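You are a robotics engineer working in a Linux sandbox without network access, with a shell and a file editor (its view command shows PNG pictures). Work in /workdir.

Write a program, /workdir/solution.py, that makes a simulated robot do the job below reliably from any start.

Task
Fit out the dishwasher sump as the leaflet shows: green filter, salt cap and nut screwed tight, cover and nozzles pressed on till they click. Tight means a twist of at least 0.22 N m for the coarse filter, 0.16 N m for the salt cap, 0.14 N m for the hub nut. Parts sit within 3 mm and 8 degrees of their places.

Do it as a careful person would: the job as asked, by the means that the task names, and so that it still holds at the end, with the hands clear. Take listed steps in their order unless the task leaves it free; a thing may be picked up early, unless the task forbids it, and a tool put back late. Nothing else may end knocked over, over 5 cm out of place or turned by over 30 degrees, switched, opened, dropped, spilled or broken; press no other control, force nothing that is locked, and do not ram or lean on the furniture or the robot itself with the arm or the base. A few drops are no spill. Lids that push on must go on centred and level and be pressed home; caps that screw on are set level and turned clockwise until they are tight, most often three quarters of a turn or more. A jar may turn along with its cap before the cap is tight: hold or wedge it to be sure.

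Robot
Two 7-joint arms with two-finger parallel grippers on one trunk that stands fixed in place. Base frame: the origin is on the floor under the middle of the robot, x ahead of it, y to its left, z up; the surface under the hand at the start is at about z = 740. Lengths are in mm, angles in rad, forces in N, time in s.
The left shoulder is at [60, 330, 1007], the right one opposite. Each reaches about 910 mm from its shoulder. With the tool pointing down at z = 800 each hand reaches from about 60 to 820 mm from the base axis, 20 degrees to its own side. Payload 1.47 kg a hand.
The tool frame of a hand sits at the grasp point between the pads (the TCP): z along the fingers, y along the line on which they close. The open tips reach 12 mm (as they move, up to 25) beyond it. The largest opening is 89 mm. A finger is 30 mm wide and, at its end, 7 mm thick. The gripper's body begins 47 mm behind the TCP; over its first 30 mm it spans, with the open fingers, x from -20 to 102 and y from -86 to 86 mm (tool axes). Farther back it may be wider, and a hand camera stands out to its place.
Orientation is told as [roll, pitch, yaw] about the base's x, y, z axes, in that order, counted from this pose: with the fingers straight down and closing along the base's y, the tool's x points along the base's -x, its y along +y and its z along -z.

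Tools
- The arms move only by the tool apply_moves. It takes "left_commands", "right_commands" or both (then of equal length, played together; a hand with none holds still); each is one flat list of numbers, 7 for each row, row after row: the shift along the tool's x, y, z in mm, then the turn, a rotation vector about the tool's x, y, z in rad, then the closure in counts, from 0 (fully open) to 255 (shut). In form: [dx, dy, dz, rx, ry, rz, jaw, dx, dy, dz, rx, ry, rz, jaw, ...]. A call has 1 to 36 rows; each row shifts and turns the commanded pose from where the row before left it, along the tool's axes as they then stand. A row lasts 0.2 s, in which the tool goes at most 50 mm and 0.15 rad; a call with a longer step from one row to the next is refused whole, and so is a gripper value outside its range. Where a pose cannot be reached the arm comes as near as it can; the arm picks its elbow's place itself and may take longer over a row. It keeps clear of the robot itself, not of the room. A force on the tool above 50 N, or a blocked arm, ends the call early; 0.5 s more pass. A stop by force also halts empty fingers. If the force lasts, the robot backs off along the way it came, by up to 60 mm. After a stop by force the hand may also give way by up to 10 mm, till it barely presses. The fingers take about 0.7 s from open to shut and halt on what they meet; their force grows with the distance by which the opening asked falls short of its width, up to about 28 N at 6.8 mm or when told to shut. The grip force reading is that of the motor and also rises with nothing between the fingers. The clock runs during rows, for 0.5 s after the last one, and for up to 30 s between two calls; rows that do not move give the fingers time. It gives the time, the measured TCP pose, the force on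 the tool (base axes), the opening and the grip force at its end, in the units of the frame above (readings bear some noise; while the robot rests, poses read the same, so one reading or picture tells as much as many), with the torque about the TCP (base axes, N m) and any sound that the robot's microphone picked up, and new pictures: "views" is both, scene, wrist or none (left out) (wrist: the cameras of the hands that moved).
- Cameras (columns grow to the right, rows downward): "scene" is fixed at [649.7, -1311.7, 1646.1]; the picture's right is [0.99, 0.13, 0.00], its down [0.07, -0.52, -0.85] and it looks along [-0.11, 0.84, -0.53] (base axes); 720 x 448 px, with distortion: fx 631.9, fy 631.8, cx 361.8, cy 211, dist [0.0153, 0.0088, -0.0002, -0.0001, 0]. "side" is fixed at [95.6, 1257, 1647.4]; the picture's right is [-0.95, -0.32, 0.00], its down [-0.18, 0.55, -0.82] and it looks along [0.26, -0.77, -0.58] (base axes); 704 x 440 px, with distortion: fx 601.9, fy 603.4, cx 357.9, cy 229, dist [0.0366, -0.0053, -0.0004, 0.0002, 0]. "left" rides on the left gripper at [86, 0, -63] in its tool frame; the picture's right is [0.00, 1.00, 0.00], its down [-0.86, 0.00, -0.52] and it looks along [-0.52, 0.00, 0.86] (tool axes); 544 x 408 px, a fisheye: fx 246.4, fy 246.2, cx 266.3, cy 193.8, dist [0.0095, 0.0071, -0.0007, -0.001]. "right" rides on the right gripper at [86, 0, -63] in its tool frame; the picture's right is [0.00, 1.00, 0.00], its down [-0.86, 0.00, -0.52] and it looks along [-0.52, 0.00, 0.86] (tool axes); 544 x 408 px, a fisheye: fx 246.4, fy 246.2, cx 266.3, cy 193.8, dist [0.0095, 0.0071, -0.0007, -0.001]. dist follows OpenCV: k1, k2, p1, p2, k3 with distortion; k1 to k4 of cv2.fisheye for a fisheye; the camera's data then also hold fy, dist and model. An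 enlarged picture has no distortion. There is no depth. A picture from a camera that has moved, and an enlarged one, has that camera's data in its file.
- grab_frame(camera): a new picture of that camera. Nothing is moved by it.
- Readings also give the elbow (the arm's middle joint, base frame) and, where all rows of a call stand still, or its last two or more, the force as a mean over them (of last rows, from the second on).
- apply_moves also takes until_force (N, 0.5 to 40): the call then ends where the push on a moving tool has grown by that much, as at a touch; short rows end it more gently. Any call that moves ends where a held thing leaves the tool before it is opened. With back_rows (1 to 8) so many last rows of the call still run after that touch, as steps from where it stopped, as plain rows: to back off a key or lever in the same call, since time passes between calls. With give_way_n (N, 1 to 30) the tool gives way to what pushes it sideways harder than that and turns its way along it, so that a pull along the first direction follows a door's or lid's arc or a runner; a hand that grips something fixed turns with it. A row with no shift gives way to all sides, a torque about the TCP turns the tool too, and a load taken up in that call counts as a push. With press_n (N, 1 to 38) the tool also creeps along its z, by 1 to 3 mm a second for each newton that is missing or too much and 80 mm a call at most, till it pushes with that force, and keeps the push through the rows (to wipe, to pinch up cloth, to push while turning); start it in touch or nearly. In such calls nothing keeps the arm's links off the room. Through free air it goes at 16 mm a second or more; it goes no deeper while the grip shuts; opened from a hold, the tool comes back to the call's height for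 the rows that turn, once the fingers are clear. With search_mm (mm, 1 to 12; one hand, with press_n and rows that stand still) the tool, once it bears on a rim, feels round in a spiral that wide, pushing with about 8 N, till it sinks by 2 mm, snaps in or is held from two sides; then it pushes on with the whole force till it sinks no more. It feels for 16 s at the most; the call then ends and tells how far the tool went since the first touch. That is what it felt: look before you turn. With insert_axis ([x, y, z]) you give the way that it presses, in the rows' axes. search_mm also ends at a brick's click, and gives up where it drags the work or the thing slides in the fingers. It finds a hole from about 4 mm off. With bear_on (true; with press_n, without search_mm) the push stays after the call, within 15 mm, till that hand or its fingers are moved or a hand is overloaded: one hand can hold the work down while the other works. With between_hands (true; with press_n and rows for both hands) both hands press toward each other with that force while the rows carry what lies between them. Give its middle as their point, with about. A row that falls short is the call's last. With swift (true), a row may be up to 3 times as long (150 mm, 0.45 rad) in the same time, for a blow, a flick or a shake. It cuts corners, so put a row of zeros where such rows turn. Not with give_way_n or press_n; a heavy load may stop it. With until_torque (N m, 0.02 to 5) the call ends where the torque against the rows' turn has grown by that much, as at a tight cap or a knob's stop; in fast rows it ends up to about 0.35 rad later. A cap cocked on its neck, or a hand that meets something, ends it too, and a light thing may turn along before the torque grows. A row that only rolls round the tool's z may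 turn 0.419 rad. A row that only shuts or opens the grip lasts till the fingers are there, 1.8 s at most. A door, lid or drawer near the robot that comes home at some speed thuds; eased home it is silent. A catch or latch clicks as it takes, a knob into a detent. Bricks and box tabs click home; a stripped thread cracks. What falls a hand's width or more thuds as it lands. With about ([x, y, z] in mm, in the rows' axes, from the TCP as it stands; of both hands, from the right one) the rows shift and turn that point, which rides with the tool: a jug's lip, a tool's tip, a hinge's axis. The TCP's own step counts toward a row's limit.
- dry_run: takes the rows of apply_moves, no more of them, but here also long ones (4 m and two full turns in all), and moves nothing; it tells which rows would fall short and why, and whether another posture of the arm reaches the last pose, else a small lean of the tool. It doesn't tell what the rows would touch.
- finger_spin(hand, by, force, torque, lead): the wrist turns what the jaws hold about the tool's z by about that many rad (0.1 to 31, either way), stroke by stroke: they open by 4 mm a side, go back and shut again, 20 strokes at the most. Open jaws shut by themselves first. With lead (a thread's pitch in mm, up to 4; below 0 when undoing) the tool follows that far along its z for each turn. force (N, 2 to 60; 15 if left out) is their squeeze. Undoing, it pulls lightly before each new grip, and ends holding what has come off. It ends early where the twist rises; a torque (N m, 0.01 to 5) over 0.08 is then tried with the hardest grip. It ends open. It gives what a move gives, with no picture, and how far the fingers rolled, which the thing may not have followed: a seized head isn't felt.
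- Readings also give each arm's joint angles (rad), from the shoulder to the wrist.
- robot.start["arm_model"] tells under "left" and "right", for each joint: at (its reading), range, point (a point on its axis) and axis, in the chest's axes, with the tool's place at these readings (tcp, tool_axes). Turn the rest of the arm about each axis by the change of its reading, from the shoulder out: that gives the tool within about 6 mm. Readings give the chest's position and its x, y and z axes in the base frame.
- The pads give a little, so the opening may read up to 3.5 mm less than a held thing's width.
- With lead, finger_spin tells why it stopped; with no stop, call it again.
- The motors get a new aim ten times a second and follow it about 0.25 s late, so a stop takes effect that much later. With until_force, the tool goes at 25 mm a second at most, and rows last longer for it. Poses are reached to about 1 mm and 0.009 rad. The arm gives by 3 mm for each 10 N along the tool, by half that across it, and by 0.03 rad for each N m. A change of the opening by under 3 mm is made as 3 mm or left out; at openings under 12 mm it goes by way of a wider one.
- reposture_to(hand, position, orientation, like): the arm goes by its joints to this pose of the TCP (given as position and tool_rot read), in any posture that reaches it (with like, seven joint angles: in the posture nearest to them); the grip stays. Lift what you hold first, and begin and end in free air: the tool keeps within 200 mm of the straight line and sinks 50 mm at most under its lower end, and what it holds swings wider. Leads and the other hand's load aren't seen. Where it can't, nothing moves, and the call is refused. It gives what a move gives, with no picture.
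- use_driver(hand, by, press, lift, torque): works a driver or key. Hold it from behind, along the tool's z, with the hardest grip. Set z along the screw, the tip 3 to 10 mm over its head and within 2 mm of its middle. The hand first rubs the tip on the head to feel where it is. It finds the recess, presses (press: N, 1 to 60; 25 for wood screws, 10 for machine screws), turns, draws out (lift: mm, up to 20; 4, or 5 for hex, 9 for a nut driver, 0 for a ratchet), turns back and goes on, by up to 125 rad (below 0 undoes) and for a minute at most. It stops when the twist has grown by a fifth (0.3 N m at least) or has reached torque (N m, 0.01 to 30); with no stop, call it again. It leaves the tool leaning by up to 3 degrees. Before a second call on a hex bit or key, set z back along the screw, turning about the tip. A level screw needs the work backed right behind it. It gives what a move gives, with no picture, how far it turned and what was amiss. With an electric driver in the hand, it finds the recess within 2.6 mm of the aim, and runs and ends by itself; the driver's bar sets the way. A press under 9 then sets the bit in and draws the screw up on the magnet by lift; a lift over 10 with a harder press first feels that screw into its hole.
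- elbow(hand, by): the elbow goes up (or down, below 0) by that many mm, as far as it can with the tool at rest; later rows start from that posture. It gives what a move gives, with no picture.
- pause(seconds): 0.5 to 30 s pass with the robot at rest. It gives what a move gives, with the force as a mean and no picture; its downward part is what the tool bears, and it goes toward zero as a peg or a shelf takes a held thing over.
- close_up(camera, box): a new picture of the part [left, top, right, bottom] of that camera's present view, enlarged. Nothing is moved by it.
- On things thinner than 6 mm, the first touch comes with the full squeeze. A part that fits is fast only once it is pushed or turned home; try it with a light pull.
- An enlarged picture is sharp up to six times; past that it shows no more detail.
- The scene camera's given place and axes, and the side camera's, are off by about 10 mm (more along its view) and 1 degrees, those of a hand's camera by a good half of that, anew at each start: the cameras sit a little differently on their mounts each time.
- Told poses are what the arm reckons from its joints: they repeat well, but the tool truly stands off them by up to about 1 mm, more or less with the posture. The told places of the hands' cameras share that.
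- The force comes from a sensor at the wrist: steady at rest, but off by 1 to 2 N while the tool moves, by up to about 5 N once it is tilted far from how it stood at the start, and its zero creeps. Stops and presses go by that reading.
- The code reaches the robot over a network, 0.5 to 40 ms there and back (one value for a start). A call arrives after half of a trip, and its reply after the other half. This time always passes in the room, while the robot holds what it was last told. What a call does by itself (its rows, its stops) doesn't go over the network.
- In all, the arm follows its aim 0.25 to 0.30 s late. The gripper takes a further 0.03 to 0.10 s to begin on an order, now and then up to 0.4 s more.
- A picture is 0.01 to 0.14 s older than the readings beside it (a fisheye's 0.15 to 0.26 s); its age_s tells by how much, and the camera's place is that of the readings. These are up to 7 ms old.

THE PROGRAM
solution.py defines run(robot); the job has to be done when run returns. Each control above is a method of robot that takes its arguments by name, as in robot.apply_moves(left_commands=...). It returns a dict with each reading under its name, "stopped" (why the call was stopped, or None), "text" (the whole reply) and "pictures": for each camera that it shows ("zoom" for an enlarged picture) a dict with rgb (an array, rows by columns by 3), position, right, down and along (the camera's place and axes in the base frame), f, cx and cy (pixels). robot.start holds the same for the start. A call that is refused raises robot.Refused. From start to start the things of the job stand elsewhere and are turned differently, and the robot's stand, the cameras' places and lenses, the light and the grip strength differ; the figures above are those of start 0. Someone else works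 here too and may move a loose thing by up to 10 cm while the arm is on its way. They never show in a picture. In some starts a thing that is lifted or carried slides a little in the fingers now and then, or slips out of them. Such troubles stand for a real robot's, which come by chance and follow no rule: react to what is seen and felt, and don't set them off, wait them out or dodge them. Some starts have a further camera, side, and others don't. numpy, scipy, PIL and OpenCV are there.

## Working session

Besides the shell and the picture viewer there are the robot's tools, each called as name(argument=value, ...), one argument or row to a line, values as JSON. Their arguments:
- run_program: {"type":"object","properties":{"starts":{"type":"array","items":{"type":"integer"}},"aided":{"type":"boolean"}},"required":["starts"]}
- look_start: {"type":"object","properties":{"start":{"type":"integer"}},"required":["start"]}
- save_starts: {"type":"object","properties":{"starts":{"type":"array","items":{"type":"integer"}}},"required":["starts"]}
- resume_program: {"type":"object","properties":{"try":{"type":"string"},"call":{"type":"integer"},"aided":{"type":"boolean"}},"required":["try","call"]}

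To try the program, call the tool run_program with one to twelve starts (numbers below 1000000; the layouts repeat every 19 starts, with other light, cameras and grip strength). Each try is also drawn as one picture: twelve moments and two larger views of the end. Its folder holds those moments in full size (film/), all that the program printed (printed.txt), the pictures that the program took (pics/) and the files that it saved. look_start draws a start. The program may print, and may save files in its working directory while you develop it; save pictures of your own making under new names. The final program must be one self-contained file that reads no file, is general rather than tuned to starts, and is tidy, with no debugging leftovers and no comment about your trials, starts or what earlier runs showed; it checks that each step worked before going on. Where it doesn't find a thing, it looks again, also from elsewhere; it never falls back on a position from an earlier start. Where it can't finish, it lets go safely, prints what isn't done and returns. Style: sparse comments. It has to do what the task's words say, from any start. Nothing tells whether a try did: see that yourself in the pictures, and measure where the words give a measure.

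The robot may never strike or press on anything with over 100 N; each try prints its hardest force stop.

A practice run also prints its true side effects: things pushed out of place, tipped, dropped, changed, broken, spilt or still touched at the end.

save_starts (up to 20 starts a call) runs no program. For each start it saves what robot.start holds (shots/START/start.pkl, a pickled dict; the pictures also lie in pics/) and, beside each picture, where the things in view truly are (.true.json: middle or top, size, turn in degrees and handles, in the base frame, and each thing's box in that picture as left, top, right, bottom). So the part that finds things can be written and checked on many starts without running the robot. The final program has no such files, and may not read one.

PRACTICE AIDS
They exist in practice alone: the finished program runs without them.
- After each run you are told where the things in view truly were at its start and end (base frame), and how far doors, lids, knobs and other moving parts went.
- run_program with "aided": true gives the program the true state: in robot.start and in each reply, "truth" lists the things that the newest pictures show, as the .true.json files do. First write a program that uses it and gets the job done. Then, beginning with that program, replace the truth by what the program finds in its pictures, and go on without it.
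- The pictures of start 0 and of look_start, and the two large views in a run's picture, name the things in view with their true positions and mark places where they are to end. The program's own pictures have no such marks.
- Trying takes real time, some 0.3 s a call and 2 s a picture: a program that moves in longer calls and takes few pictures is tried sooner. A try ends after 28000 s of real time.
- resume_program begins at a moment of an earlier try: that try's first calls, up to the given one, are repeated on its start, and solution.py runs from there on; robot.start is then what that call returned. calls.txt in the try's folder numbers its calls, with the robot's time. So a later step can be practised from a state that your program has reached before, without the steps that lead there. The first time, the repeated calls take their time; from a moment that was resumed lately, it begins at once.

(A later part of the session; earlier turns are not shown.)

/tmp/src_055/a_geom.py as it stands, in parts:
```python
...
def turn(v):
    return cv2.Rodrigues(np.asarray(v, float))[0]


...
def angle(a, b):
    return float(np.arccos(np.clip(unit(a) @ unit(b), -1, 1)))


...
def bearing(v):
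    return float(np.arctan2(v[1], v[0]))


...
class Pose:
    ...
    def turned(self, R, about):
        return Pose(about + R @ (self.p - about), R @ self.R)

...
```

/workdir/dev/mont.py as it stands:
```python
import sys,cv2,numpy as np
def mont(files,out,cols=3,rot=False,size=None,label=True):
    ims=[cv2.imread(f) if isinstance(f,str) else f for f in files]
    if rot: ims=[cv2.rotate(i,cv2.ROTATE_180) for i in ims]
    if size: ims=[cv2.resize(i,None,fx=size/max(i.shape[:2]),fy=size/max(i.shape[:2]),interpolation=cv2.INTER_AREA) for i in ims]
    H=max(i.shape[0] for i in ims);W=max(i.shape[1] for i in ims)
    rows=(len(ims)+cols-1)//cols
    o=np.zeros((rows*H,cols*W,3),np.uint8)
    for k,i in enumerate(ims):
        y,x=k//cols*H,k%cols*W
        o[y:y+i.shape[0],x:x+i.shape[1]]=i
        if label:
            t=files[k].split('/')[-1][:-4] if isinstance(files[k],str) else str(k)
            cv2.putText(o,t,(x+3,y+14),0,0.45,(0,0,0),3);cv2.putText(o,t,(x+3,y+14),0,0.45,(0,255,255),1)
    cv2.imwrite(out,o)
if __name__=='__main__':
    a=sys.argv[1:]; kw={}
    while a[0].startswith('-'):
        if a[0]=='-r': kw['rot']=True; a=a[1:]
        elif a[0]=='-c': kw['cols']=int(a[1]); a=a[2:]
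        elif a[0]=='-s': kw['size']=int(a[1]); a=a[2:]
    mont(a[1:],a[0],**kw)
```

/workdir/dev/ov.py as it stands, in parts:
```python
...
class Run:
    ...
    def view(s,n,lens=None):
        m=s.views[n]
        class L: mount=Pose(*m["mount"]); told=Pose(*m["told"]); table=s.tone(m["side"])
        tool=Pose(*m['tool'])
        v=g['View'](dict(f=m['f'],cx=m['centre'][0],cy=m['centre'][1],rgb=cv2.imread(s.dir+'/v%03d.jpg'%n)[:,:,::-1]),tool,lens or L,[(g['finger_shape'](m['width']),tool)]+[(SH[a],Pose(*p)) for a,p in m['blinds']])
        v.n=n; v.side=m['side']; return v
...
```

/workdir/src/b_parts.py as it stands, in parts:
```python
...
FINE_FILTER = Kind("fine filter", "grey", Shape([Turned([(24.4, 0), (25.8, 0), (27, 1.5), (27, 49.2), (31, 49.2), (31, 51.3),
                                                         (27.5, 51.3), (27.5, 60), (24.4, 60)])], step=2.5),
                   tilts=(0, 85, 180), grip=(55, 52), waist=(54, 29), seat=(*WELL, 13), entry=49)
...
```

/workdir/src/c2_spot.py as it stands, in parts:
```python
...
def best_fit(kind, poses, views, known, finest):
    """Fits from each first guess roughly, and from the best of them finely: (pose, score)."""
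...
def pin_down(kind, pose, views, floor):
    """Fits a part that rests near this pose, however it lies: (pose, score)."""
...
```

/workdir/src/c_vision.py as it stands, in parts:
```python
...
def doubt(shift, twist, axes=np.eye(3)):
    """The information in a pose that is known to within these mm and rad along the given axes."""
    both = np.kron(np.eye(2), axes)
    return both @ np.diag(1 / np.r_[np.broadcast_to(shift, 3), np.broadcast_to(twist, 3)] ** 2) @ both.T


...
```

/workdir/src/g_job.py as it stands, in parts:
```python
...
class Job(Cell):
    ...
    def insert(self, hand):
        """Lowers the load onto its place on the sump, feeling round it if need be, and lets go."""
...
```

run_program(
  starts=[157,158,160,161,162,163,165,166],
)

```text
start 157: the program ran to its end; ended at 2153 s after 1602 calls; force stops 0; side effects: none; picture: runs/060_start157/film.png
truly, at the start (base frame, mm): dishwasher sump middle [398.0, -78.0, 805.0], turned -90.0 degrees; pump impeller middle [576.0, -69.0, 750.0], turned 153.0 degrees; check valve middle [468.0, -235.0, 754.0], turned 6.0 degrees; sieve plate middle [582.0, 318.0, 759.0], turned 35.0 degrees; fine filter middle [419.0, 428.0, 770.0], turned 2.0 degrees; bearing ring middle [417.0, -443.0, 757.0], turned -89.0 degrees; spare spray arm middle [395.0, -612.0, 753.0], turned -166.0 degrees; pump cover middle [296.0, 165.0, 760.0], turned 19.0 degrees; coarse filter middle [354.0, 244.0, 778.0], turned -20.0 degrees; salt cap middle [263.0, 361.0, 757.0], turned 174.0 degrees; hub nut middle [258.0, -308.0, 753.0], turned 127.0 degrees; orange nozzle middle [244.0, -201.0, 749.0], turned 161.0 degrees; teal nozzle middle [212.0, -366.0, 749.0], turned 141.0 degrees;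 teal nozzle middle [417.0, -520.0, 757.0], turned 48.0 degrees; teal nozzle middle [361.0, -246.0, 749.0], turned -1.0 degrees; teal nozzle middle [267.0, -102.0, 749.0], turned 8.0 degrees
truly, at the end (base frame, mm): dishwasher sump middle [399.0, -79.0, 805.0], turned -90.0 degrees; pump impeller middle [356.0, -115.0, 810.0], turned 161.0 degrees; check valve middle [356.0, -170.0, 804.0], turned 19.0 degrees; sieve plate middle [386.0, -24.0, 809.0], turned -90.0 degrees; fine filter middle [385.0, -24.0, 784.0], turned -62.0 degrees; bearing ring middle [458.0, -78.0, 842.0], turned -43.0 degrees; spare spray arm middle [458.0, -79.0, 853.0], turned -90.0 degrees; pump cover middle [356.0, -115.0, 813.0], turned -12.0 degrees; coarse filter middle [385.0, -24.0, 804.0], turned -92.0 degrees; salt cap middle [453.0, -160.0, 809.0], turned -70.0 degrees; hub nut middle [459.0, -78.0, 870.0], turned -10.0 degrees; orange nozzle middle [458.0, 56.0, 864.0], turned 106.0 degrees; teal nozzle middle [459.0, -174.0, 863.0], turned 42.0 degrees; teal nozzle middle [458.0, 16.0, 863.0], turned 122.0 degrees; teal nozzle middle [458.0, -134.0, 863.0], turned 4.0 degrees; teal nozzle middle [458.0, -24.0, 863.0], turned -158.0 degrees
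DROPPED salt cap [427. -10. 910.]
Setback: the salt cap slipped from the fingers.
The salt cap is tight at 0.26 N m.
DROPPED coarse filter [387. 151. 870.]
Setback: the coarse filter slipped from the fingers.
The coarse filter is tight at 0.53 N m.
DROPPED hub nut [ 342. -237.  900.]
Setback: the hub nut slipped from the fingers.
The hub nut is tight at 0.39 N m.

start 158: the program ran to its end; ended at 1947 s after 1274 calls; force stops 0; side effects: none; picture: runs/060_start158/film.png
truly, at the start (base frame, mm): dishwasher sump middle [440.0, -11.0, 805.0], turned 85.0 degrees; pump impeller middle [471.0, 487.0, 756.0], turned 67.0 degrees; check valve middle [361.0, 217.0, 762.0], turned 139.0 degrees; sieve plate middle [492.0, 380.0, 764.0], turned -87.0 degrees; fine filter middle [288.0, 180.0, 774.0], turned 97.0 degrees; bearing ring middle [427.0, -297.0, 757.0], turned -89.0 degrees; spare spray arm middle [372.0, -450.0, 755.0], turned 142.0 degrees; pump cover middle [267.0, 67.0, 752.0], turned -143.0 degrees; coarse filter middle [381.0, 376.0, 778.0], turned -53.0 degrees; salt cap middle [240.0, 284.0, 757.0], turned 134.0 degrees; hub nut middle [253.0, -5.0, 748.0], turned -72.0 degrees; orange nozzle middle [383.0, -237.0, 757.0], turned -110.0 degrees; teal nozzle middle [314.0, -303.0, 757.0], turned 48.0 degrees; teal nozzle middle [263.0, -251.0, 757.0], turned 159.0 degrees; teal nozzle middle [479.0, -256.0, 757.0], turned -118.0 degrees; teal nozzle middle [520.0, -207.0, 757.0], turned 162.0 degrees
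truly, at the end (base frame, mm): dishwasher sump middle [439.0, -10.0, 805.0], turned 83.0 degrees; pump impeller middle [486.0, 21.0, 810.0], turned -19.0 degrees; check valve middle [492.0, 77.0, 804.0], turned -81.0 degrees; sieve plate middle [446.0, -66.0, 809.0], turned -97.0 degrees; fine filter middle [408.0, -43.0, 830.0], turned 117.0 degrees; bearing ring middle [427.0, -297.0, 757.0], turned -89.0 degrees; spare spray arm middle [372.0, -450.0, 755.0], turned 142.0 degrees; pump cover middle [486.0, 20.0, 813.0], turned -126.0 degrees; coarse filter middle [310.0, 400.0, 778.0], turned -57.0 degrees; salt cap middle [395.0, 77.0, 809.0], turned -30.0 degrees; hub nut middle [253.0, -5.0, 748.0], turned -72.0 degrees; orange nozzle middle [401.0, -220.0, 757.0], turned -30.0 degrees; teal nozzle middle [317.0, -303.0, 757.0], turned 11.0 degrees; teal nozzle middle [261.0, -248.0, 757.0], turned 114.0 degrees; teal nozzle middle [475.0, -257.0, 757.0], turned -151.0 degrees; teal nozzle middle [581.0, -97.0, 749.0], turned 60.0 degrees
DROPPED orange nozzle [318.  36. 870.]
Setback: the orange nozzle slipped from the fingers.
DROPPED check valve [467. 110. 841.]
Setback: the check valve slipped from the fingers.
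DROPPED salt cap [250. 277. 858.]
Setback: the salt cap slipped from the fingers.
The salt cap is tight at 0.27 N m.
DROPPED fine filter [432. -36. 888.]
Setback: the fine filter slipped from the fingers.
Setback: the fingers did not close on the fine filter.
Setback: the fingers did not close on the fine filter.
Setback: the fingers did not close on the fine filter.
Setback: the fine filter was not found.
Setback: the fine filter was not found.
Setback: the fine filter was not found.
Setback: the fine filter was not found.
Gave up: the fine filter was not found. Not done: fine filter, coarse filter, bearing ring, spray arm, hub nut, teal nozzle, teal nozzle, teal nozzle, teal nozzle, orange nozzle, orange nozzle.

start 160: the program ran to its end; ended at 1843 s after 1421 calls; force stops 0; side effects: none; picture: runs/060_start160/film.png
truly, at the start (base frame, mm): dishwasher sump middle [470.0, 61.0, 805.0], turned -30.0 degrees; pump impeller middle [464.0, 265.0, 758.0], turned 159.0 degrees; check valve middle [278.0, 89.0, 754.0], turned -99.0 degrees; sieve plate middle [656.0, 372.0, 754.0], turned 54.0 degrees; fine filter middle [393.0, 577.0, 770.0], turned -76.0 degrees; bearing ring middle [463.0, -274.0, 757.0], turned -87.0 degrees; spare spray arm middle [442.0, -405.0, 756.0], turned -7.0 degrees; pump cover middle [281.0, 257.0, 757.0], turned -165.0 degrees; coarse filter middle [430.0, 375.0, 778.0], turned -90.0 degrees; salt cap middle [306.0, 480.0, 757.0], turned -166.0 degrees; hub nut middle [492.0, -164.0, 756.0], turned 153.0 degrees; orange nozzle middle [367.0, -142.0, 749.0], turned 178.0 degrees; teal nozzle middle [258.0, -183.0, 749.0], turned 26.0 degrees; teal nozzle middle [343.0, -227.0, 757.0], turned -162.0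 degrees; teal nozzle middle [264.0, -257.0, 749.0], turned 123.0 degrees; teal nozzle middle [257.0, -39.0, 749.0], turned -32.0 degrees
truly, at the end (base frame, mm): dishwasher sump middle [469.0, 61.0, 805.0], turned -29.0 degrees; pump impeller middle [479.0, 6.0, 810.0], turned 129.0 degrees; check valve middle [528.0, -22.0, 804.0], turned -88.0 degrees; sieve plate middle [415.0, 76.0, 809.0], turned -29.0 degrees; fine filter middle [415.0, 76.0, 784.0], turned -146.0 degrees; bearing ring middle [498.0, 113.0, 842.0], turned -51.0 degrees; spare spray arm middle [498.0, 113.0, 853.0], turned -30.0 degrees; pump cover middle [480.0, 6.0, 813.0], turned 153.0 degrees; coarse filter middle [415.0, 76.0, 804.0], turned 149.0 degrees; salt cap middle [567.0, 68.0, 809.0], turned -38.0 degrees; hub nut middle [499.0, 113.0, 870.0], turned -11.0 degrees; orange nozzle middle [381.0, 180.0, 863.0], turned -150.0 degrees; teal nozzle middle [416.0, 160.0, 863.0], turned -175.0 degrees; teal nozzle middle [546.0, 86.0, 863.0], turned -65.0 degrees; teal nozzle middle [581.0, 67.0, 863.0], turned 80.0 degrees; teal nozzle middle [451.0, 140.0, 863.0], turned 55.0 degrees
The salt cap is tight at 0.29 N m.
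DROPPED sieve plate [585. 246. 910.]
Setback: the sieve plate slipped from the fingers.
The coarse filter is tight at 0.64 N m.
DROPPED hub nut [ 503. -131.  911.]
Setback: the hub nut slipped from the fingers.
The hub nut is tight at 0.25 N m.
DROPPED teal nozzle [ 344. -179.  803.]
Setback: the teal nozzle slipped from the fingers.

start 161: the program ran to its end; ended at 1751 s after 1124 calls; force stops 0; side effects: sump coarse on the floor; picture: runs/060_start161/film.png
truly, at the start (base frame, mm): dishwasher sump middle [527.0, 148.0, 805.0], turned -91.0 degrees; pump impeller middle [631.0, 321.0, 758.0], turned -99.0 degrees; check valve middle [469.0, 315.0, 762.0], turned -139.0 degrees; sieve plate middle [677.0, 499.0, 757.0], turned -97.0 degrees; fine filter middle [475.0, 576.0, 776.0], turned 67.0 degrees; bearing ring middle [525.0, -200.0, 757.0], turned -90.0 degrees; spare spray arm middle [602.0, -411.0, 748.0], turned 169.0 degrees; pump cover middle [380.0, 366.0, 760.0], turned -145.0 degrees; coarse filter middle [443.0, 452.0, 778.0], turned -94.0 degrees; salt cap middle [353.0, 479.0, 757.0], turned 119.0 degrees; hub nut middle [431.0, -24.0, 748.0], turned 24.0 degrees; orange nozzle middle [342.0, -202.0, 749.0], turned 179.0 degrees; teal nozzle middle [367.0, 65.0, 749.0], turned 112.0 degrees; teal nozzle middle [365.0, 28.0, 749.0], turned -92.0 degrees; teal nozzle middle [488.0, -156.0, 757.0], turned -171.0 degrees; teal nozzle middle [448.0, -265.0, 757.0], turned -157.0 degrees
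truly, at the end (base frame, mm): dishwasher sump middle [526.0, 148.0, 805.0], turned -92.0 degrees; pump impeller middle [482.0, 114.0, 810.0], turned -127.0 degrees; check valve middle [481.0, 58.0, 804.0], turned -170.0 degrees; sieve plate middle [515.0, 204.0, 809.0], turned 88.0 degrees; fine filter middle [514.0, 203.0, 784.0], turned 10.0 degrees; bearing ring middle [525.0, -200.0, 757.0], turned -90.0 degrees; spare spray arm middle [602.0, -411.0, 748.0], turned 169.0 degrees; pump cover middle [482.0, 114.0, 813.0], turned -178.0 degrees; coarse filter middle [384.0, 348.0, 26.0], turned 103.0 degrees; salt cap middle [578.0, 65.0, 809.0], turned -114.0 degrees; hub nut middle [431.0, -24.0, 748.0], turned 24.0 degrees; orange nozzle middle [342.0, -202.0, 749.0], turned 179.0 degrees; teal nozzle middle [375.0, -20.0, 749.0], turned -88.0 degrees; teal nozzle middle [365.0, 28.0, 749.0], turned -92.0 degrees; teal nozzle middle [488.0, -156.0, 757.0], turned -171.0 degrees; teal nozzle middle [448.0, -265.0, 757.0], turned -157.0 degrees
DROPPED teal nozzle [505. 355. 834.]
Setback: the teal nozzle slipped from the fingers.
Setback: the pump cover is no longer where it was.
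DROPPED salt cap [578.  65. 884.]
Setback: the salt cap slipped from the fingers.
The salt cap is tight at 0.26 N m.
DROPPED coarse filter [491. 355. 860.]
Setback: the coarse filter slipped from the fingers.
Setback: the coarse filter was not found.
Setback: the coarse filter was not found.
Setback: the coarse filter was not found.
Setback: the coarse filter was not found.
Setback: the coarse filter was not found.
Setback: the coarse filter was not found.
Setback: the coarse filter was not found.
Gave up: the coarse filter was not found. Not done: coarse filter, bearing ring, spray arm, hub nut, teal nozzle, teal nozzle, teal nozzle, teal nozzle, orange nozzle, orange nozzle.

start 162: the program ran to its end; ended at 2777 s after 2098 calls; force stops 0; side effects: none; picture: runs/060_start162/film.png
truly, at the start (base frame, mm): dishwasher sump middle [475.0, -26.0, 805.0], turned -5.0 degrees; pump impeller middle [685.0, 194.0, 750.0], turned 170.0 degrees; check valve middle [533.0, 177.0, 762.0], turned 11.0 degrees; sieve plate middle [441.0, 384.0, 757.0], turned -29.0 degrees; fine filter middle [302.0, 412.0, 775.0], turned 109.0 degrees; bearing ring middle [481.0, -338.0, 757.0], turned -89.0 degrees; spare spray arm middle [472.0, -428.0, 756.0], turned 1.0 degrees; pump cover middle [569.0, 301.0, 760.0], turned -149.0 degrees; coarse filter middle [419.0, 260.0, 778.0], turned -93.0 degrees; salt cap middle [268.0, 262.0, 755.0], turned 120.0 degrees; hub nut middle [299.0, -156.0, 748.0], turned -162.0 degrees; orange nozzle middle [573.0, -260.0, 757.0], turned 19.0 degrees; teal nozzle middle [291.0, -33.0, 749.0], turned 122.0 degrees; teal nozzle middle [440.0, -528.0, 749.0], turned 61.0 degrees; teal nozzle middle [546.0, -515.0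, 749.0], turned -16.0 degrees; teal nozzle middle [561.0, -366.0, 757.0], turned -124.0 degrees
truly, at the end (base frame, mm): dishwasher sump middle [475.0, -25.0, 805.0], turned -5.0 degrees; pump impeller middle [507.0, -71.0, 810.0], turned 137.0 degrees; check valve middle [562.0, -76.0, 804.0], turned -9.0 degrees; sieve plate middle [419.0, -33.0, 809.0], turned -6.0 degrees; fine filter middle [419.0, -32.0, 784.0], turned 41.0 degrees; bearing ring middle [481.0, 34.0, 842.0], turned -51.0 degrees; spare spray arm middle [481.0, 34.0, 853.0], turned 175.0 degrees; pump cover middle [507.0, -71.0, 813.0], turned -113.0 degrees; coarse filter middle [419.0, -33.0, 804.0], turned -7.0 degrees; salt cap middle [562.0, 21.0, 809.0], turned -102.0 degrees; hub nut middle [481.0, 34.0, 870.0], turned 48.0 degrees; orange nozzle middle [347.0, 47.0, 863.0], turned -69.0 degrees; teal nozzle middle [426.0, 39.0, 863.0], turned 80.0 degrees; teal nozzle middle [387.0, 43.0, 863.0], turned -111.0 degrees; teal nozzle middle [576.0, 25.0, 863.0], turned 37.0 degrees; teal nozzle middle [536.0, 29.0, 863.0], turned 178.0 degrees
DROPPED pump cover [566.  75. 859.]
Setback: the pump cover slipped from the fingers.
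The salt cap is tight at 0.26 N m.
DROPPED sieve plate [459. 130. 909.]
Setback: the sieve plate slipped from the fingers.
Setback: the sieve plate was not found.
DROPPED fine filter [419.  13. 860.]
Setback: the fine filter slipped from the fingers.
The coarse filter is tight at 0.45 N m.
DROPPED spray arm [ 505. -361.  911.]
Setback: the spray arm slipped from the fingers.
The hub nut is tight at 0.33 N m.
DROPPED teal nozzle [ 554. -376.  886.]
Setback: the teal nozzle slipped from the fingers.
DROPPED teal nozzle [ 445. -313.  894.]
Setback: the teal nozzle slipped from the fingers.
DROPPED orange nozzle [554. -87. 888.]
Setback: the orange nozzle slipped from the fingers.
Setback: the orange nozzle does not sit on its place.

start 163: the program ran to its end; ended at 3185 s after 2253 calls; force stops 0; side effects: sump jet on the floor; picture: runs/060_start163/film.png
truly, at the start (base frame, mm): dishwasher sump middle [537.0, -77.0, 805.0], turned -87.0 degrees; pump impeller middle [695.0, 170.0, 750.0], turned 98.0 degrees; check valve middle [309.0, 334.0, 751.0], turned 70.0 degrees; sieve plate middle [600.0, 260.0, 764.0], turned -90.0 degrees; fine filter middle [423.0, 424.0, 770.0], turned -125.0 degrees; bearing ring middle [531.0, -426.0, 757.0], turned -89.0 degrees; spare spray arm middle [562.0, -543.0, 756.0], turned 172.0 degrees; pump cover middle [587.0, 374.0, 758.0], turned -111.0 degrees; coarse filter middle [498.0, 245.0, 778.0], turned -99.0 degrees; salt cap middle [371.0, 189.0, 757.0], turned -167.0 degrees; hub nut middle [465.0, -260.0, 748.0], turned 93.0 degrees; orange nozzle middle [386.0, -203.0, 749.0], turned -105.0 degrees; teal nozzle middle [603.0, -415.0, 757.0], turned -12.0 degrees; teal nozzle middle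 [323.0, -490.0, 749.0], turned 102.0 degrees; teal nozzle middle [560.0, -260.0, 749.0], turned -37.0 degrees; teal nozzle middle [332.0, -156.0, 749.0], turned -180.0 degrees
truly, at the end (base frame, mm): dishwasher sump middle [537.0, -77.0, 805.0], turned -87.0 degrees; pump impeller middle [496.0, -115.0, 810.0], turned 65.0 degrees; check valve middle [498.0, -171.0, 804.0], turned 170.0 degrees; sieve plate middle [521.0, -23.0, 809.0], turned 93.0 degrees; fine filter middle [521.0, -23.0, 784.0], turned 172.0 degrees; bearing ring middle [597.0, -74.0, 842.0], turned -54.0 degrees; spare spray arm middle [597.0, -74.0, 853.0], turned -90.0 degrees; pump cover middle [496.0, -115.0, 813.0], turned -142.0 degrees; coarse filter middle [521.0, -23.0, 804.0], turned 92.0 degrees; salt cap middle [595.0, -156.0, 809.0], turned -49.0 degrees; hub nut middle [597.0, -74.0, 870.0], turned -71.0 degrees; orange nozzle middle [597.0, 61.0, 863.0], turned 69.0 degrees; teal nozzle middle [597.0, -169.0, 863.0], turned 23.0 degrees; teal nozzle middle [597.0, 21.0, 863.0], turned 165.0 degrees; teal nozzle middle [597.0, -129.0, 863.0], turned -161.0 degrees; teal nozzle middle [597.0, -19.0, 863.0], turned -38.0 degrees
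DROPPED pump cover [575.  32. 855.]
Setback: the pump cover slipped from the fingers.
The salt cap is tight at 0.24 N m.
DROPPED sieve plate [598. 260. 888.]
Setback: the sieve plate slipped from the fingers.
The coarse filter is tight at 0.51 N m.
The hub nut is tight at 0.31 N m.
DROPPED teal nozzle [ 339. -173.  907.]
Setback: the teal nozzle slipped from the fingers.
DROPPED teal nozzle [ 606. -381.  912.]
Setback: the teal nozzle slipped from the fingers.
Setback: the orange nozzle was not found.
Setback: the orange nozzle was not found.
Setback: the orange nozzle was not found.
Setback: the orange nozzle was not found.
Setback: the orange nozzle was not found.
Setback: the orange nozzle was not found.
Setback: the orange nozzle was not found.
Setback: the orange nozzle was not found.
Gave up: the orange nozzle was not found. Not done: orange nozzle.

start 165: the program ran to its end; ended at 2828 s after 1763 calls; force stops 0; side effects: none; picture: runs/060_start165/film.png
truly, at the start (base frame, mm): dishwasher sump middle [600.0, -16.0, 805.0], turned 14.0 degrees; pump impeller middle [465.0, 155.0, 750.0], turned 134.0 degrees; check valve middle [665.0, 307.0, 762.0], turned 123.0 degrees; sieve plate middle [754.0, 489.0, 759.0], turned 28.0 degrees; fine filter middle [604.0, 533.0, 774.0], turned 160.0 degrees; bearing ring middle [610.0, -305.0, 757.0], turned -90.0 degrees; spare spray arm middle [547.0, -459.0, 754.0], turned 166.0 degrees; pump cover middle [641.0, 179.0, 752.0], turned 52.0 degrees; coarse filter middle [613.0, 372.0, 778.0], turned -92.0 degrees; salt cap middle [482.0, 390.0, 757.0], turned -124.0 degrees; hub nut middle [697.0, -225.0, 756.0], turned 108.0 degrees; orange nozzle middle [623.0, -256.0, 757.0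], turned -25.0 degrees; teal nozzle middle [483.0, -190.0, 757.0], turned -155.0 degrees; teal nozzle middle [519.0, -362.0, 757.0], turned 50.0 degrees; teal nozzle middle [637.0, -365.0, 757.0], turned 137.0 degrees; teal nozzle middle [428.0, 40.0, 749.0], turned 83.0 degrees
truly, at the end (base frame, mm): dishwasher sump middle [600.0, -16.0, 805.0], turned 15.0 degrees; pump impeller middle [645.0, -48.0, 810.0], turned -56.0 degrees; check valve middle [700.0, -34.0, 804.0], turned 112.0 degrees; sieve plate middle [550.0, -42.0, 809.0], turned 15.0 degrees; fine filter middle [550.0, -43.0, 784.0], turned 100.0 degrees; bearing ring middle [585.0, 43.0, 842.0], turned 118.0 degrees; spare spray arm middle [623.0, -5.0, 822.0], turned -176.0 degrees; pump cover middle [646.0, -48.0, 813.0], turned 144.0 degrees; coarse filter middle [550.0, -42.0, 804.0], turned 14.0 degrees; salt cap middle [666.0, 57.0, 809.0], turned 96.0 degrees; hub nut middle [697.0, -225.0, 756.0], turned 109.0 degrees; orange nozzle middle [625.0, -260.0, 757.0], turned -68.0 degrees; teal nozzle middle [500.0, -164.0, 749.0], turned 90.0 degrees; teal nozzle middle [523.0, -361.0, 757.0], turned 8.0 degrees; teal nozzle middle [637.0, -361.0, 757.0], turned 88.0 degrees; teal nozzle middle [460.0, 99.0, 749.0], turned -150.0 degrees
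DROPPED orange nozzle [ 452. -258.  802.]
Setback: the orange nozzle slipped from the fingers.
DROPPED teal nozzle [ 457. -166.  805.]
Setback: the teal nozzle slipped from the fingers.
DROPPED impeller [570.  61. 900.]
Setback: the impeller slipped from the fingers.
DROPPED pump cover [659.  92. 853.]
Setback: the pump cover slipped from the fingers.
DROPPED salt cap [482. 390. 859.]
Setback: the salt cap slipped from the fingers.
The salt cap is tight at 0.28 N m.
DROPPED coarse filter [618. 136. 908.]
Setback: the coarse filter slipped from the fingers.
The coarse filter is tight at 0.46 N m.
DROPPED bearing ring [625. -96. 918.]
Setback: the bearing ring slipped from the fingers.
DROPPED spray arm [610. -29. 906.]
Setback: the spray arm slipped from the fingers.
Setback: the spray arm was not found.
Setback: the spray arm was not found.
Setback: the spray arm was not found.
Setback: the spray arm was not found.
Setback: the spray arm was not found.
Setback: the spray arm was not found.
Setback: the spray arm was not found.
Gave up: the spray arm was not found. Not done: spray arm, hub nut, teal nozzle, teal nozzle, teal nozzle, teal nozzle, orange nozzle, orange nozzle.

start 166: the program ran to its end; ended at 2012 s after 1514 calls; force stops 0; side effects: none; picture: runs/060_start166/film.png
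truly, at the start (base frame, mm): dishwasher sump middle [464.0, 68.0, 805.0], turned -123.0 degrees; pump impeller middle [352.0, 459.0, 758.0], turned 151.0 degrees; check valve middle [483.0, 282.0, 762.0], turned 68.0 degrees; sieve plate middle [648.0, 470.0, 760.0], turned -131.0 degrees; fine filter middle [481.0, 538.0, 776.0], turned 14.0 degrees; bearing ring middle [508.0, -260.0, 757.0], turned -89.0 degrees; spare spray arm middle [588.0, -392.0, 756.0], turned -5.0 degrees; pump cover middle [620.0, 308.0, 760.0], turned 134.0 degrees; coarse filter middle [451.0, 379.0, 778.0], turned -170.0 degrees; salt cap middle [363.0, 341.0, 757.0], turned -44.0 degrees; hub nut middle [620.0, -167.0, 756.0], turned -79.0 degrees; orange nozzle middle [312.0, -297.0, 749.0], turned -31.0 degrees; teal nozzle middle [474.0, -94.0, 749.0], turned 145.0 degrees; teal nozzle middle [400.0, -340.0, 757.0], turned -93.0 degrees; teal nozzle middle [496.0, -323.0, 757.0], turned -15.0 degrees; teal nozzle middle [467.0, -186.0, 757.0], turned 62.0 degrees
truly, at the end (base frame, mm): dishwasher sump middle [464.0, 67.0, 805.0], turned -123.0 degrees; pump impeller middle [409.0, 61.0, 810.0], turned 93.0 degrees; check valve middle [378.0, 13.0, 804.0], turned 31.0 degrees; sieve plate middle [483.0, 121.0, 809.0], turned -123.0 degrees; fine filter middle [483.0, 121.0, 784.0], turned 75.0 degrees; bearing ring middle [514.0, 35.0, 842.0], turned -71.0 degrees; spare spray arm middle [514.0, 35.0, 853.0], turned 58.0 degrees; pump cover middle [408.0, 61.0, 813.0], turned 102.0 degrees; coarse filter middle [483.0, 121.0, 804.0], turned -122.0 degrees; salt cap middle [465.0, -31.0, 809.0], turned 116.0 degrees; hub nut middle [514.0, 35.0, 870.0], turned -22.0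 degrees; orange nozzle middle [586.0, 148.0, 863.0], turned 143.0 degrees; teal nozzle middle [565.0, 115.0, 863.0], turned -50.0 degrees; teal nozzle middle [463.0, -45.0, 863.0], turned -55.0 degrees; teal nozzle middle [544.0, 81.0, 863.0], turned -162.0 degrees; teal nozzle middle [485.0, -12.0, 863.0], turned -62.0 degrees
DROPPED teal nozzle [463. -78. 829.]
Setback: the teal nozzle slipped from the fingers.
The salt cap is tight at 0.27 N m.
Setback: the sieve plate slipped from the fingers.
DROPPED fine filter [526. 285. 851.]
Setback: the fine filter slipped from the fingers.
The coarse filter is tight at 0.47 N m.
DROPPED hub nut [ 604. -121.  907.]
Setback: the hub nut slipped from the fingers.
The hub nut is tight at 0.25 N m.
```

```bash
cd /workdir; for s in 158 161 163 165; do L=runs/060_start$s/log.txt; echo == $s; grep -n "DROPPED" $L | tail -2 | cut -c1-160; done; L=runs/060_start165/log.txt; n=$(grep -n "DROPPED spray" $L | cut -d: -f1); tail -n +$n $L | grep -v "  \. " | cut -c1-170 | head -14;  L=runs/060_start158/log.txt; n=$(grep -n "DROPPED fine" $L | cut -d: -f1); tail -n +$n $L | grep -v "regain\|settings\|withdraw\|< detour\|> detour\|dislodge\|> study\|< study\|repos" | cut -c1-190 | head -36
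```

```text
== 158
629: 559  797.7   DROPPED salt cap f 0.05 [250.07 277.31 858.13] tilt 0.3>157 yaw -83.4
809: 722 1027.8   DROPPED fine filter f 0.86 [431.72 -35.65 888.13] tilt 1.3>-98 yaw -99.6
== 161
432: 396  535.4   DROPPED salt cap f 0.98 [578.28  65.02 884.07] tilt 0.2>126 yaw 8.6
668: 611  805.9   DROPPED coarse filter f 0.45 [490.84 354.6  859.59] tilt 0.5>-82 yaw 50.9
== 163
1108:1002 1378.9   DROPPED teal nozzle f 0.12 [ 338.74 -173.38  906.97] tilt 101.3>78 yaw -69.5
1346:1206 1640.4   DROPPED teal nozzle f 0.08 [ 606.23 -380.96  912.34] tilt 85.0>-128 yaw -126.0
== 165
1001: 900 1310.5   DROPPED bearing ring f 0.60 [624.93 -95.55 918.31] tilt 0.6>-176 yaw 17.6
1144:1025 1464.1   DROPPED spray arm f 0.85 [609.66 -28.79 906.43] tilt 0.7>-17 yaw -169.7
1025 1464.1   DROPPED spray arm f 0.85 [609.66 -28.79 906.43] tilt 0.7>-17 yaw -169.7
1026 1465.3   ! SETBACK in insert the spray arm slipped from the fingers
1026 1465.3 > withdraw 
1027 1466.7 > regain 
1034 1477.9     fit#197 regain sump v [171, 172] score 0.41 [596.68  -3.67 740.27] tilt 0.2>-55 yaw 14.0 moved [1.01 1.31 0.9 ] [ 0.13  0.09 -0.02]
1034 1477.9 > search spray arm
1040 1485.3     fit#198 spot spray arm v [173, 174] score 0.28 [822.28 -50.51 744.09] tilt 2.6>154 yaw 86.6 moved [ 3.96 -0.35  4.08] [-1.1  -2.34 -0.69]
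1040 1485.3     fit#199 spot spray arm v [173] score 0.37 [ 817.01 -168.41  745.48] tilt 5.3>-73 yaw 95.6 moved [-0.77  0.89  5.45] [5.11 1.3  6.01]
1040 1485.3     fit#200 spot spray arm v [173, 174] score 0.32 [737.65 -41.29 804.79] tilt 1.5>-112 yaw 82.5 moved [3.56 0.51 4.52] [ 1.42 -0.55 -2.48]
1040 1485.3 > study right spray arm
1050 1511.0     fit#201 pin_down spray arm v [175, 176] score 0.06 [ 817.81 -168.91  747.33] tilt 7.5>-22 yaw 94.4 moved [ 1.54 -0.18  1.81] [-2.33  5.46 -0.79]
1050 1511.0     fit#202 pin_down spray arm v [175, 176] score 0.06 [ 817.81 -168.91  747.33] tilt 7.5>-22 yaw 94.4 moved [ 1.54 -0.18  1.81] [-2.33  5.46 -0.79]
1050 1511.0     fit#203 pin_down spray arm v [175, 176] score 0.06 [ 817.81 -168.91  747.33] tilt 7.5>-22 yaw 94.4 moved [ 1.54 -0.18  1.81] [-2.33  5.46 -0.79]
1050 1511.0 < study False cpu 1.5
 722 1027.8   DROPPED fine filter f 0.86 [431.72 -35.65 888.13] tilt 1.3>-98 yaw -99.6
 723 1029.1       . l apply 1  [431.3 -37.6 962.8] F [-0.2 -0.4  0.2] Tz 0.01 w 0.0 
 723 1029.1   ! SETBACK in insert the fine filter slipped from the fingers
 732 1044.8 > search fine filter
 738 1051.4     fit#129 spot fine filter v [120, 121] score 0.97 [368.26 -74.25 826.89] tilt 83.0>32 yaw 35.4 moved [1.56 3.46 0.72] [-22.73  80.82  26.37]
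 744 1061.6     fit#130 pin_down fine filter v [122, 123] score 0.67 [368.01 -73.52 827.08] tilt 84.0>30 yaw 36.1 moved [ 0.3  -0.08 -0.33] [-0.32  0.96 -1.88]
 744 1061.6     fit#131 pin_down fine filter v [122, 123] score 0.67 [368.01 -73.52 827.08] tilt 84.0>30 yaw 36.1 moved [ 0.3  -0.08 -0.33] [-0.32  0.96 -1.88]
 744 1061.6     fit#132 pin_down fine filter v [122, 123] score 0.67 [368.01 -73.52 827.08] tilt 84.0>30 yaw 36.1 moved [ 0.3  -0.08 -0.33] [-0.32  0.96 -1.88]
 744 1061.6     fit#133 pin_down fine filter v [122, 123] score 0.64 [370.91 -76.2  825.31] tilt 84.6>33 yaw 57.1 moved [-3.23 -0.05 -1.66] [-22.22  82.75  28.36]
 744 1061.6     fit#134 pin_down fine filter v [122, 123] score 0.71 [366.66 -68.77 828.18] tilt 85.1>20 yaw 25.7 moved [0.83 0.25 0.55] [-0.62  0.9  -9.62]
 744 1061.6     fit#135 right_way_round fine filter v [122, 123] score 0.44 [366.76 -69.   828.4 ] tilt 85.3>21 yaw 26.0 moved [ 0.02 -0.01  0.1 ] [-0.12  0.2   0.46]
 744 1061.6     fit#136 right_way_round fine filter v [122, 123] score 0.41 [423.29 -47.66 832.94] tilt 95.0>-159 yaw -24.7 moved [ 0.73 -0.07 -0.45] [-5.2  -2.08  0.33]
 744 1061.6     fit#137 settle fine filter v [122, 123] score 0.46 [366.6  -68.72 828.14] tilt 84.9>20 yaw 25.5 moved [-0.06  0.02 -0.02] [ 0.02 -0.07 -0.04]
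 744 1061.6 < search None cpu 6.5
 744 1061.6 > pick fine filter <right cost 9.4 [384.96 -65.4  846.95] tilt 0.0>151 yaw -142.5 w 54+12 q [0.68 0.02 0.   2.4  0.   0.72 0.03]>
 745 1068.7       . r apply 1  [371.8 -64.1 913.5] F [-0.3 -0.2  0.2] Tz 0.03 w 65.9 
 747 1073.4       . r apply 2  [385.4 -64.9 887.8] F [-0.3 -0.1  0. ] Tz 0.04 w 65.9 
 748 1075.7       . r apply 9 {'until_force': 6} [385.9 -64.8 846.5] F [-0.5 -0.3  0. ] Tz 0.03 w 65.9 
 750 1076.8     fit#138 pick fine filter v [124] score 0.42 [366.92 -68.78 827.6 ] tilt 84.5>20 yaw 25.1 moved [ 0.31 -0.09 -0.31] [ 0.16 -0.42 -0.06]
 751 1078.4       . r apply 1  [386.1 -64.7 847. ] F [-0.3 -0.4  0.1] Tz 0.03 w 60.4 
 751 1078.4   ! SETBACK in pick the fingers did not close on the fine filter
 752 1079.3       . r apply 1  [386.1 -64.7 847. ] F [-0.4 -0.5  0.1] Tz 0.03 w 70.5 
 753 1080.6       . r apply 4  [385.4 -65.3 887.3] F [-0.4 -0.4  0. ] Tz 0.03 w 70.5 
 754 1081.6       . r apply 1  [385.5 -65.2 887.6] F [-0.4 -0.3 -0.1] Tz 0.03 w 88.7 
 755 1082.8       . r apply 2  [385.7 -65.2 912.4] F [-0.2 -0.3 -0.1] Tz 0.02 w 88.7 
 767 1099.0     fit#140 pin_down fine filter v [127, 128] score 0.60 [366.74 -70.25 828.53] tilt 86.0>22 yaw 26.8 moved [-0.07 -0.86 -0.16] [-0.48  0.97  1.32]
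 767 1099.0     fit#141 pin_down fine filter v [127, 128] score 0.64 [368.77 -75.03 828.26] tilt 86.9>34 yaw -38.2 moved [-1.1   0.19 -0.93] [-9.84 -2.8  13.22]
 767 1099.0     fit#142 pin_down fine filter v [127, 128] score 0.60 [366.74 -70.25 828.53] tilt 86.0>22 yaw 26.8 moved [-0.07 -0.86 -0.16] [-0.48  0.97  1.32]
 767 1099.0     fit#143 pin_down fine filter v [127, 128] score 0.66 [374.29 -74.04 829.88] tilt 87.6>33 yaw 36.5 moved [-7.33 -2.29  1.33] [-24.96  85.01  26.27]
 767 1099.0     fit#144 pin_down fine filter v [127, 128] score 0.67 [373.7  -73.4  829.63] tilt 87.0>32 yaw 72.4 moved [-0.29  0.13  0.07] [ 2.4   0.79 -1.02]
 767 1099.0     fit#145 right_way_round fine filter v [127, 128] score 0.41 [373.63 -73.43 829.46] tilt 86.9>32 yaw 18.7 moved [-0.03 -0.1  -0.11] [-2.77 -1.83 -0.32]
 767 1099.0     fit#146 right_way_round fine filter v [127, 128] score 0.40 [424.8  -41.66 832.59] tilt 94.2>-149 yaw 23.2 moved [ 0.02  0.5  -0.83] [-2.1  -2.67 -0.78]
 767 1099.0 > pick fine filter <right cost 6.9 [392.84 -64.46 847.11] tilt 10.0>49 yaw -131.1 w 54+12 q [ 0.6   0.15  0.09  2.2  -0.05  0.96 -0.13]>
 768 1106.5       . r apply 1  [401.4 -35.3 914.5] F [-0.3 -0.2  0.1] Tz 0.03 w 65.9 
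 770 1108.6       . r apply 2  [393.2 -64.6 887.2] F [-0.6 -0.2 -0.1] Tz 0.04 w 65.9 
 771 1110.9       . r apply 9 {'until_force': 6} [393.6 -63.9 847.8] F [-0.5 -0.1  0.2] Tz 0.05 w 65.9 
```

```bash
cd /workdir && ./py dev/ov.py 060_start158 /tmp/a.png -c 3 -s 400 137 138 && ./py dev/ov.py 060_start165 /tmp/b.png -c 4 -s 300 v171-174 && ./py dev/mont.py -c 1 -s 1200 /tmp/m.png /tmp/a.png /tmp/b.png; ./py -c "
from PIL import Image
a,b=Image.open('/tmp/a.png'),Image.open('/tmp/b.png'); m=Image.new('RGB',(max(a.width,b.width),a.height+b.height)); m.paste(a,(0,0)); m.paste(b,(0,a.height)); m.save('/tmp/m.png')"
```

```text
(no output)
```

View /tmp/m.png

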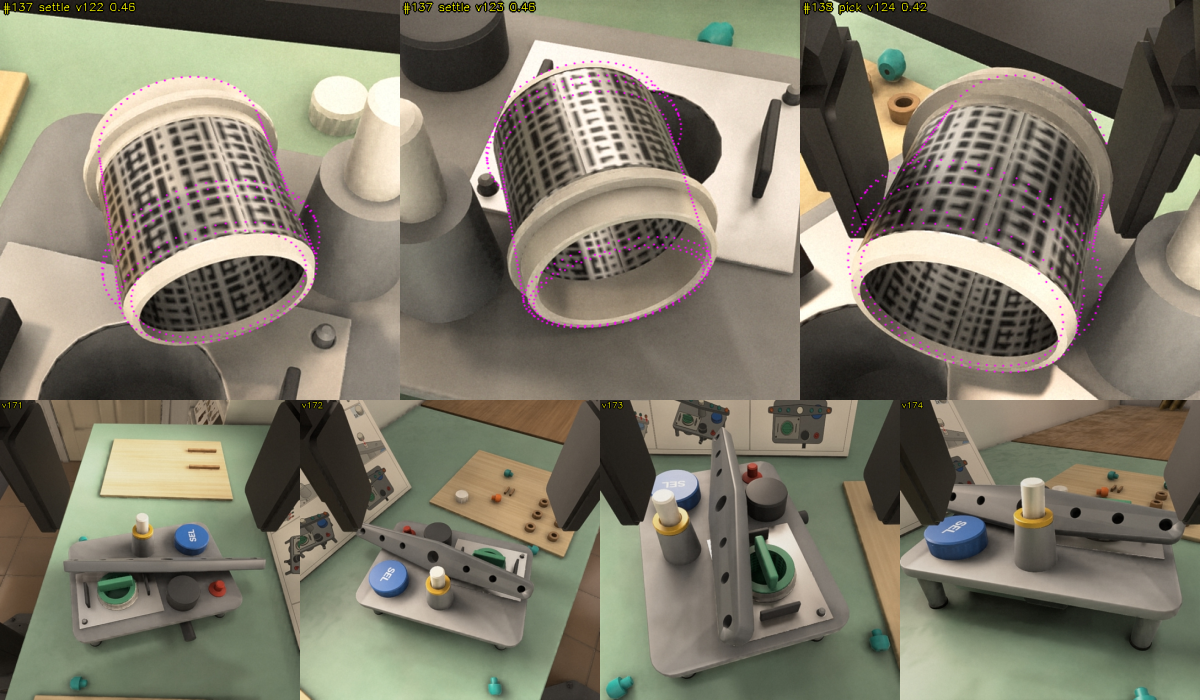

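```bash
cd /workdir && L=runs/060_start163/log.txt; grep -n "orange" $L | grep -v "spot\|right_way" | cut -c1-170 | head -12; grep "spot orange" $L | head -3 | cut -c1-150; cat > /tmp/t2.py <<'EOF'
import sys,time; sys.path.insert(0,'/workdir/dev')
from st import *
for run,floor in (('060_start158',801.),('058_start151',740.),('058_start152',748.),('058_start153',748.),('058_start150',748.)):
    r=Run(run); first={}
    for f in r.fits:
        if f['by'] in('study','pin_down') and f['name']=='fine filter' and 30<np.degrees(angle(Pose(*f['pose']).axis,Z))<130 and f['score']>0.45: first.setdefault(tuple(f['views']),f)
    for key,f in list(first.items())[:4]:
        views=[r.view(n) for n in key]; kind=FINE_FILTER
        best,s=pin_down(kind,Pose(*f['start']),views,floor); c=best(kind.shape.centre); out=['%.2f>%.0f'%(s,np.degrees(bearing(best.axis)))]
        for name,poses in (('flip',[best.turned(turn((a+h)*Z),c) for a in (0,.2,-.2) for h in (0,np.pi)]),
                           ('flip+slide',[best.turned(turn((a+h)*Z),c)+d*best.axis for a in (0,.2,-.2) for h in (0,np.pi) for d in (0,5,-5)])):
            p,t=best_fit(kind,poses,views,doubt(10,0.5),0.3); out.append('%s %.2f>%.0f'%(name,t,np.degrees(bearing(p.axis))))
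        print(run,key,out,flush=True)
EOF
./py /tmp/t2.py
```

```text
123: 132  214.4 > bring_out orange nozzle
124: 132  214.4 > settings  orange nozzle
921: 834 1105.5 > bring_out orange nozzle
922: 834 1105.5 > settings  orange nozzle
1509:1351 1795.4 ===== orange nozzle cpu 223
1510:1351 1795.4 > settings  orange nozzle
1512:1351 1795.4 > study right orange nozzle
1516:1358 1804.6     fit#245 pin_down orange nozzle v [207, 208] score 1.24 [ 396.35 -205.77  749.36] tilt 89.8>165 yaw 83.0 moved [-0.41  1.42 -0.29] [0.15 0.55 0.39]
1517:1358 1804.6     fit#246 settle orange nozzle v [207, 208] score 0.83 [ 396.36 -205.77  749.38] tilt 89.9>165 yaw 77.4 moved [0.   0.   0.39] [ 0.02  0.06 -0.  ]
1519:1358 1804.6 > settings  orange nozzle
1521:1358 1804.6 > pick orange nozzle <left cost 0.5 [ 370.02 -198.6   767.54] tilt 4.0>165 yaw -15.2 w 18+12 q [ 1.05  0.7  -0.    1.66 -0.07  0.74 -2.3 ]>
1530:1368 1824.0     fit#247 pick orange nozzle v [209] score 0.81 [ 396.8  -206.14  749.5 ] tilt 89.9>165 yaw 79.0 moved [ 0.45 -0.36  0.13] [ 0.01  0.04 -0.03]
 107  145.8     fit#22 spot orange nozzle v [9, 14, 15] score 1.16 [ 314.32 -341.31  750.01] tilt 90.7>124 yaw 31.5 moved [-1.88 -0.22  0.89] [ -8.1  
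 107  145.8     fit#23 spot orange nozzle v [15, 14, 13] score 1.12 [ 396.74 -207.27  749.76] tilt 90.4>164 yaw 59.3 moved [-3.85 -0.31  0.68] [ -0.8 
1438 1891.3     fit#259 spot orange nozzle v [218, 217] score 0.33 [ 405.75 -437.54  760.84] tilt 81.0>114 yaw 44.6 moved [-0.69  0.38 -3.44] [ -5.77 
060_start158 (122, 123) ['0.72>20', 'flip 0.82>-157', 'flip+slide 0.82>-157']
060_start158 (127, 128) ['0.68>32', 'flip 0.80>-150', 'flip+slide 0.80>-150']
060_start158 (132, 133) ['0.74>-142', 'flip 0.72>-140', 'flip+slide 0.72>-140']
060_start158 (134, 135) ['0.57>36', 'flip 0.56>36', 'flip+slide 0.62>36']
058_start151 (122, 123) ['0.94>119', 'flip 0.96>119', 'flip+slide 0.96>119']
058_start151 (130, 131) ['0.89>-121', 'flip 0.92>-121', 'flip+slide 0.92>-121']
058_start151 (275, 276) ['0.49>178', 'flip 0.46>179', 'flip+slide 0.48>178']
058_start152 (124, 125) ['0.95>116', 'flip 0.96>116', 'flip+slide 0.96>116']
058_start152 (129, 130) ['0.96>109', 'flip 0.96>109', 'flip+slide 0.96>109']
058_start152 (135, 136) ['0.99>-119', 'flip 0.97>-120', 'flip+slide 0.97>-120']
058_start153 (121, 122) ['0.89>149', 'flip 0.88>148', 'flip+slide 0.88>148']
058_start153 (129, 130) ['0.89>180', 'flip 0.88>180', 'flip+slide 0.88>180']
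058_start150 (123, 124) ['0.71>89', 'flip 0.72>88', 'flip+slide 0.72>88']
```

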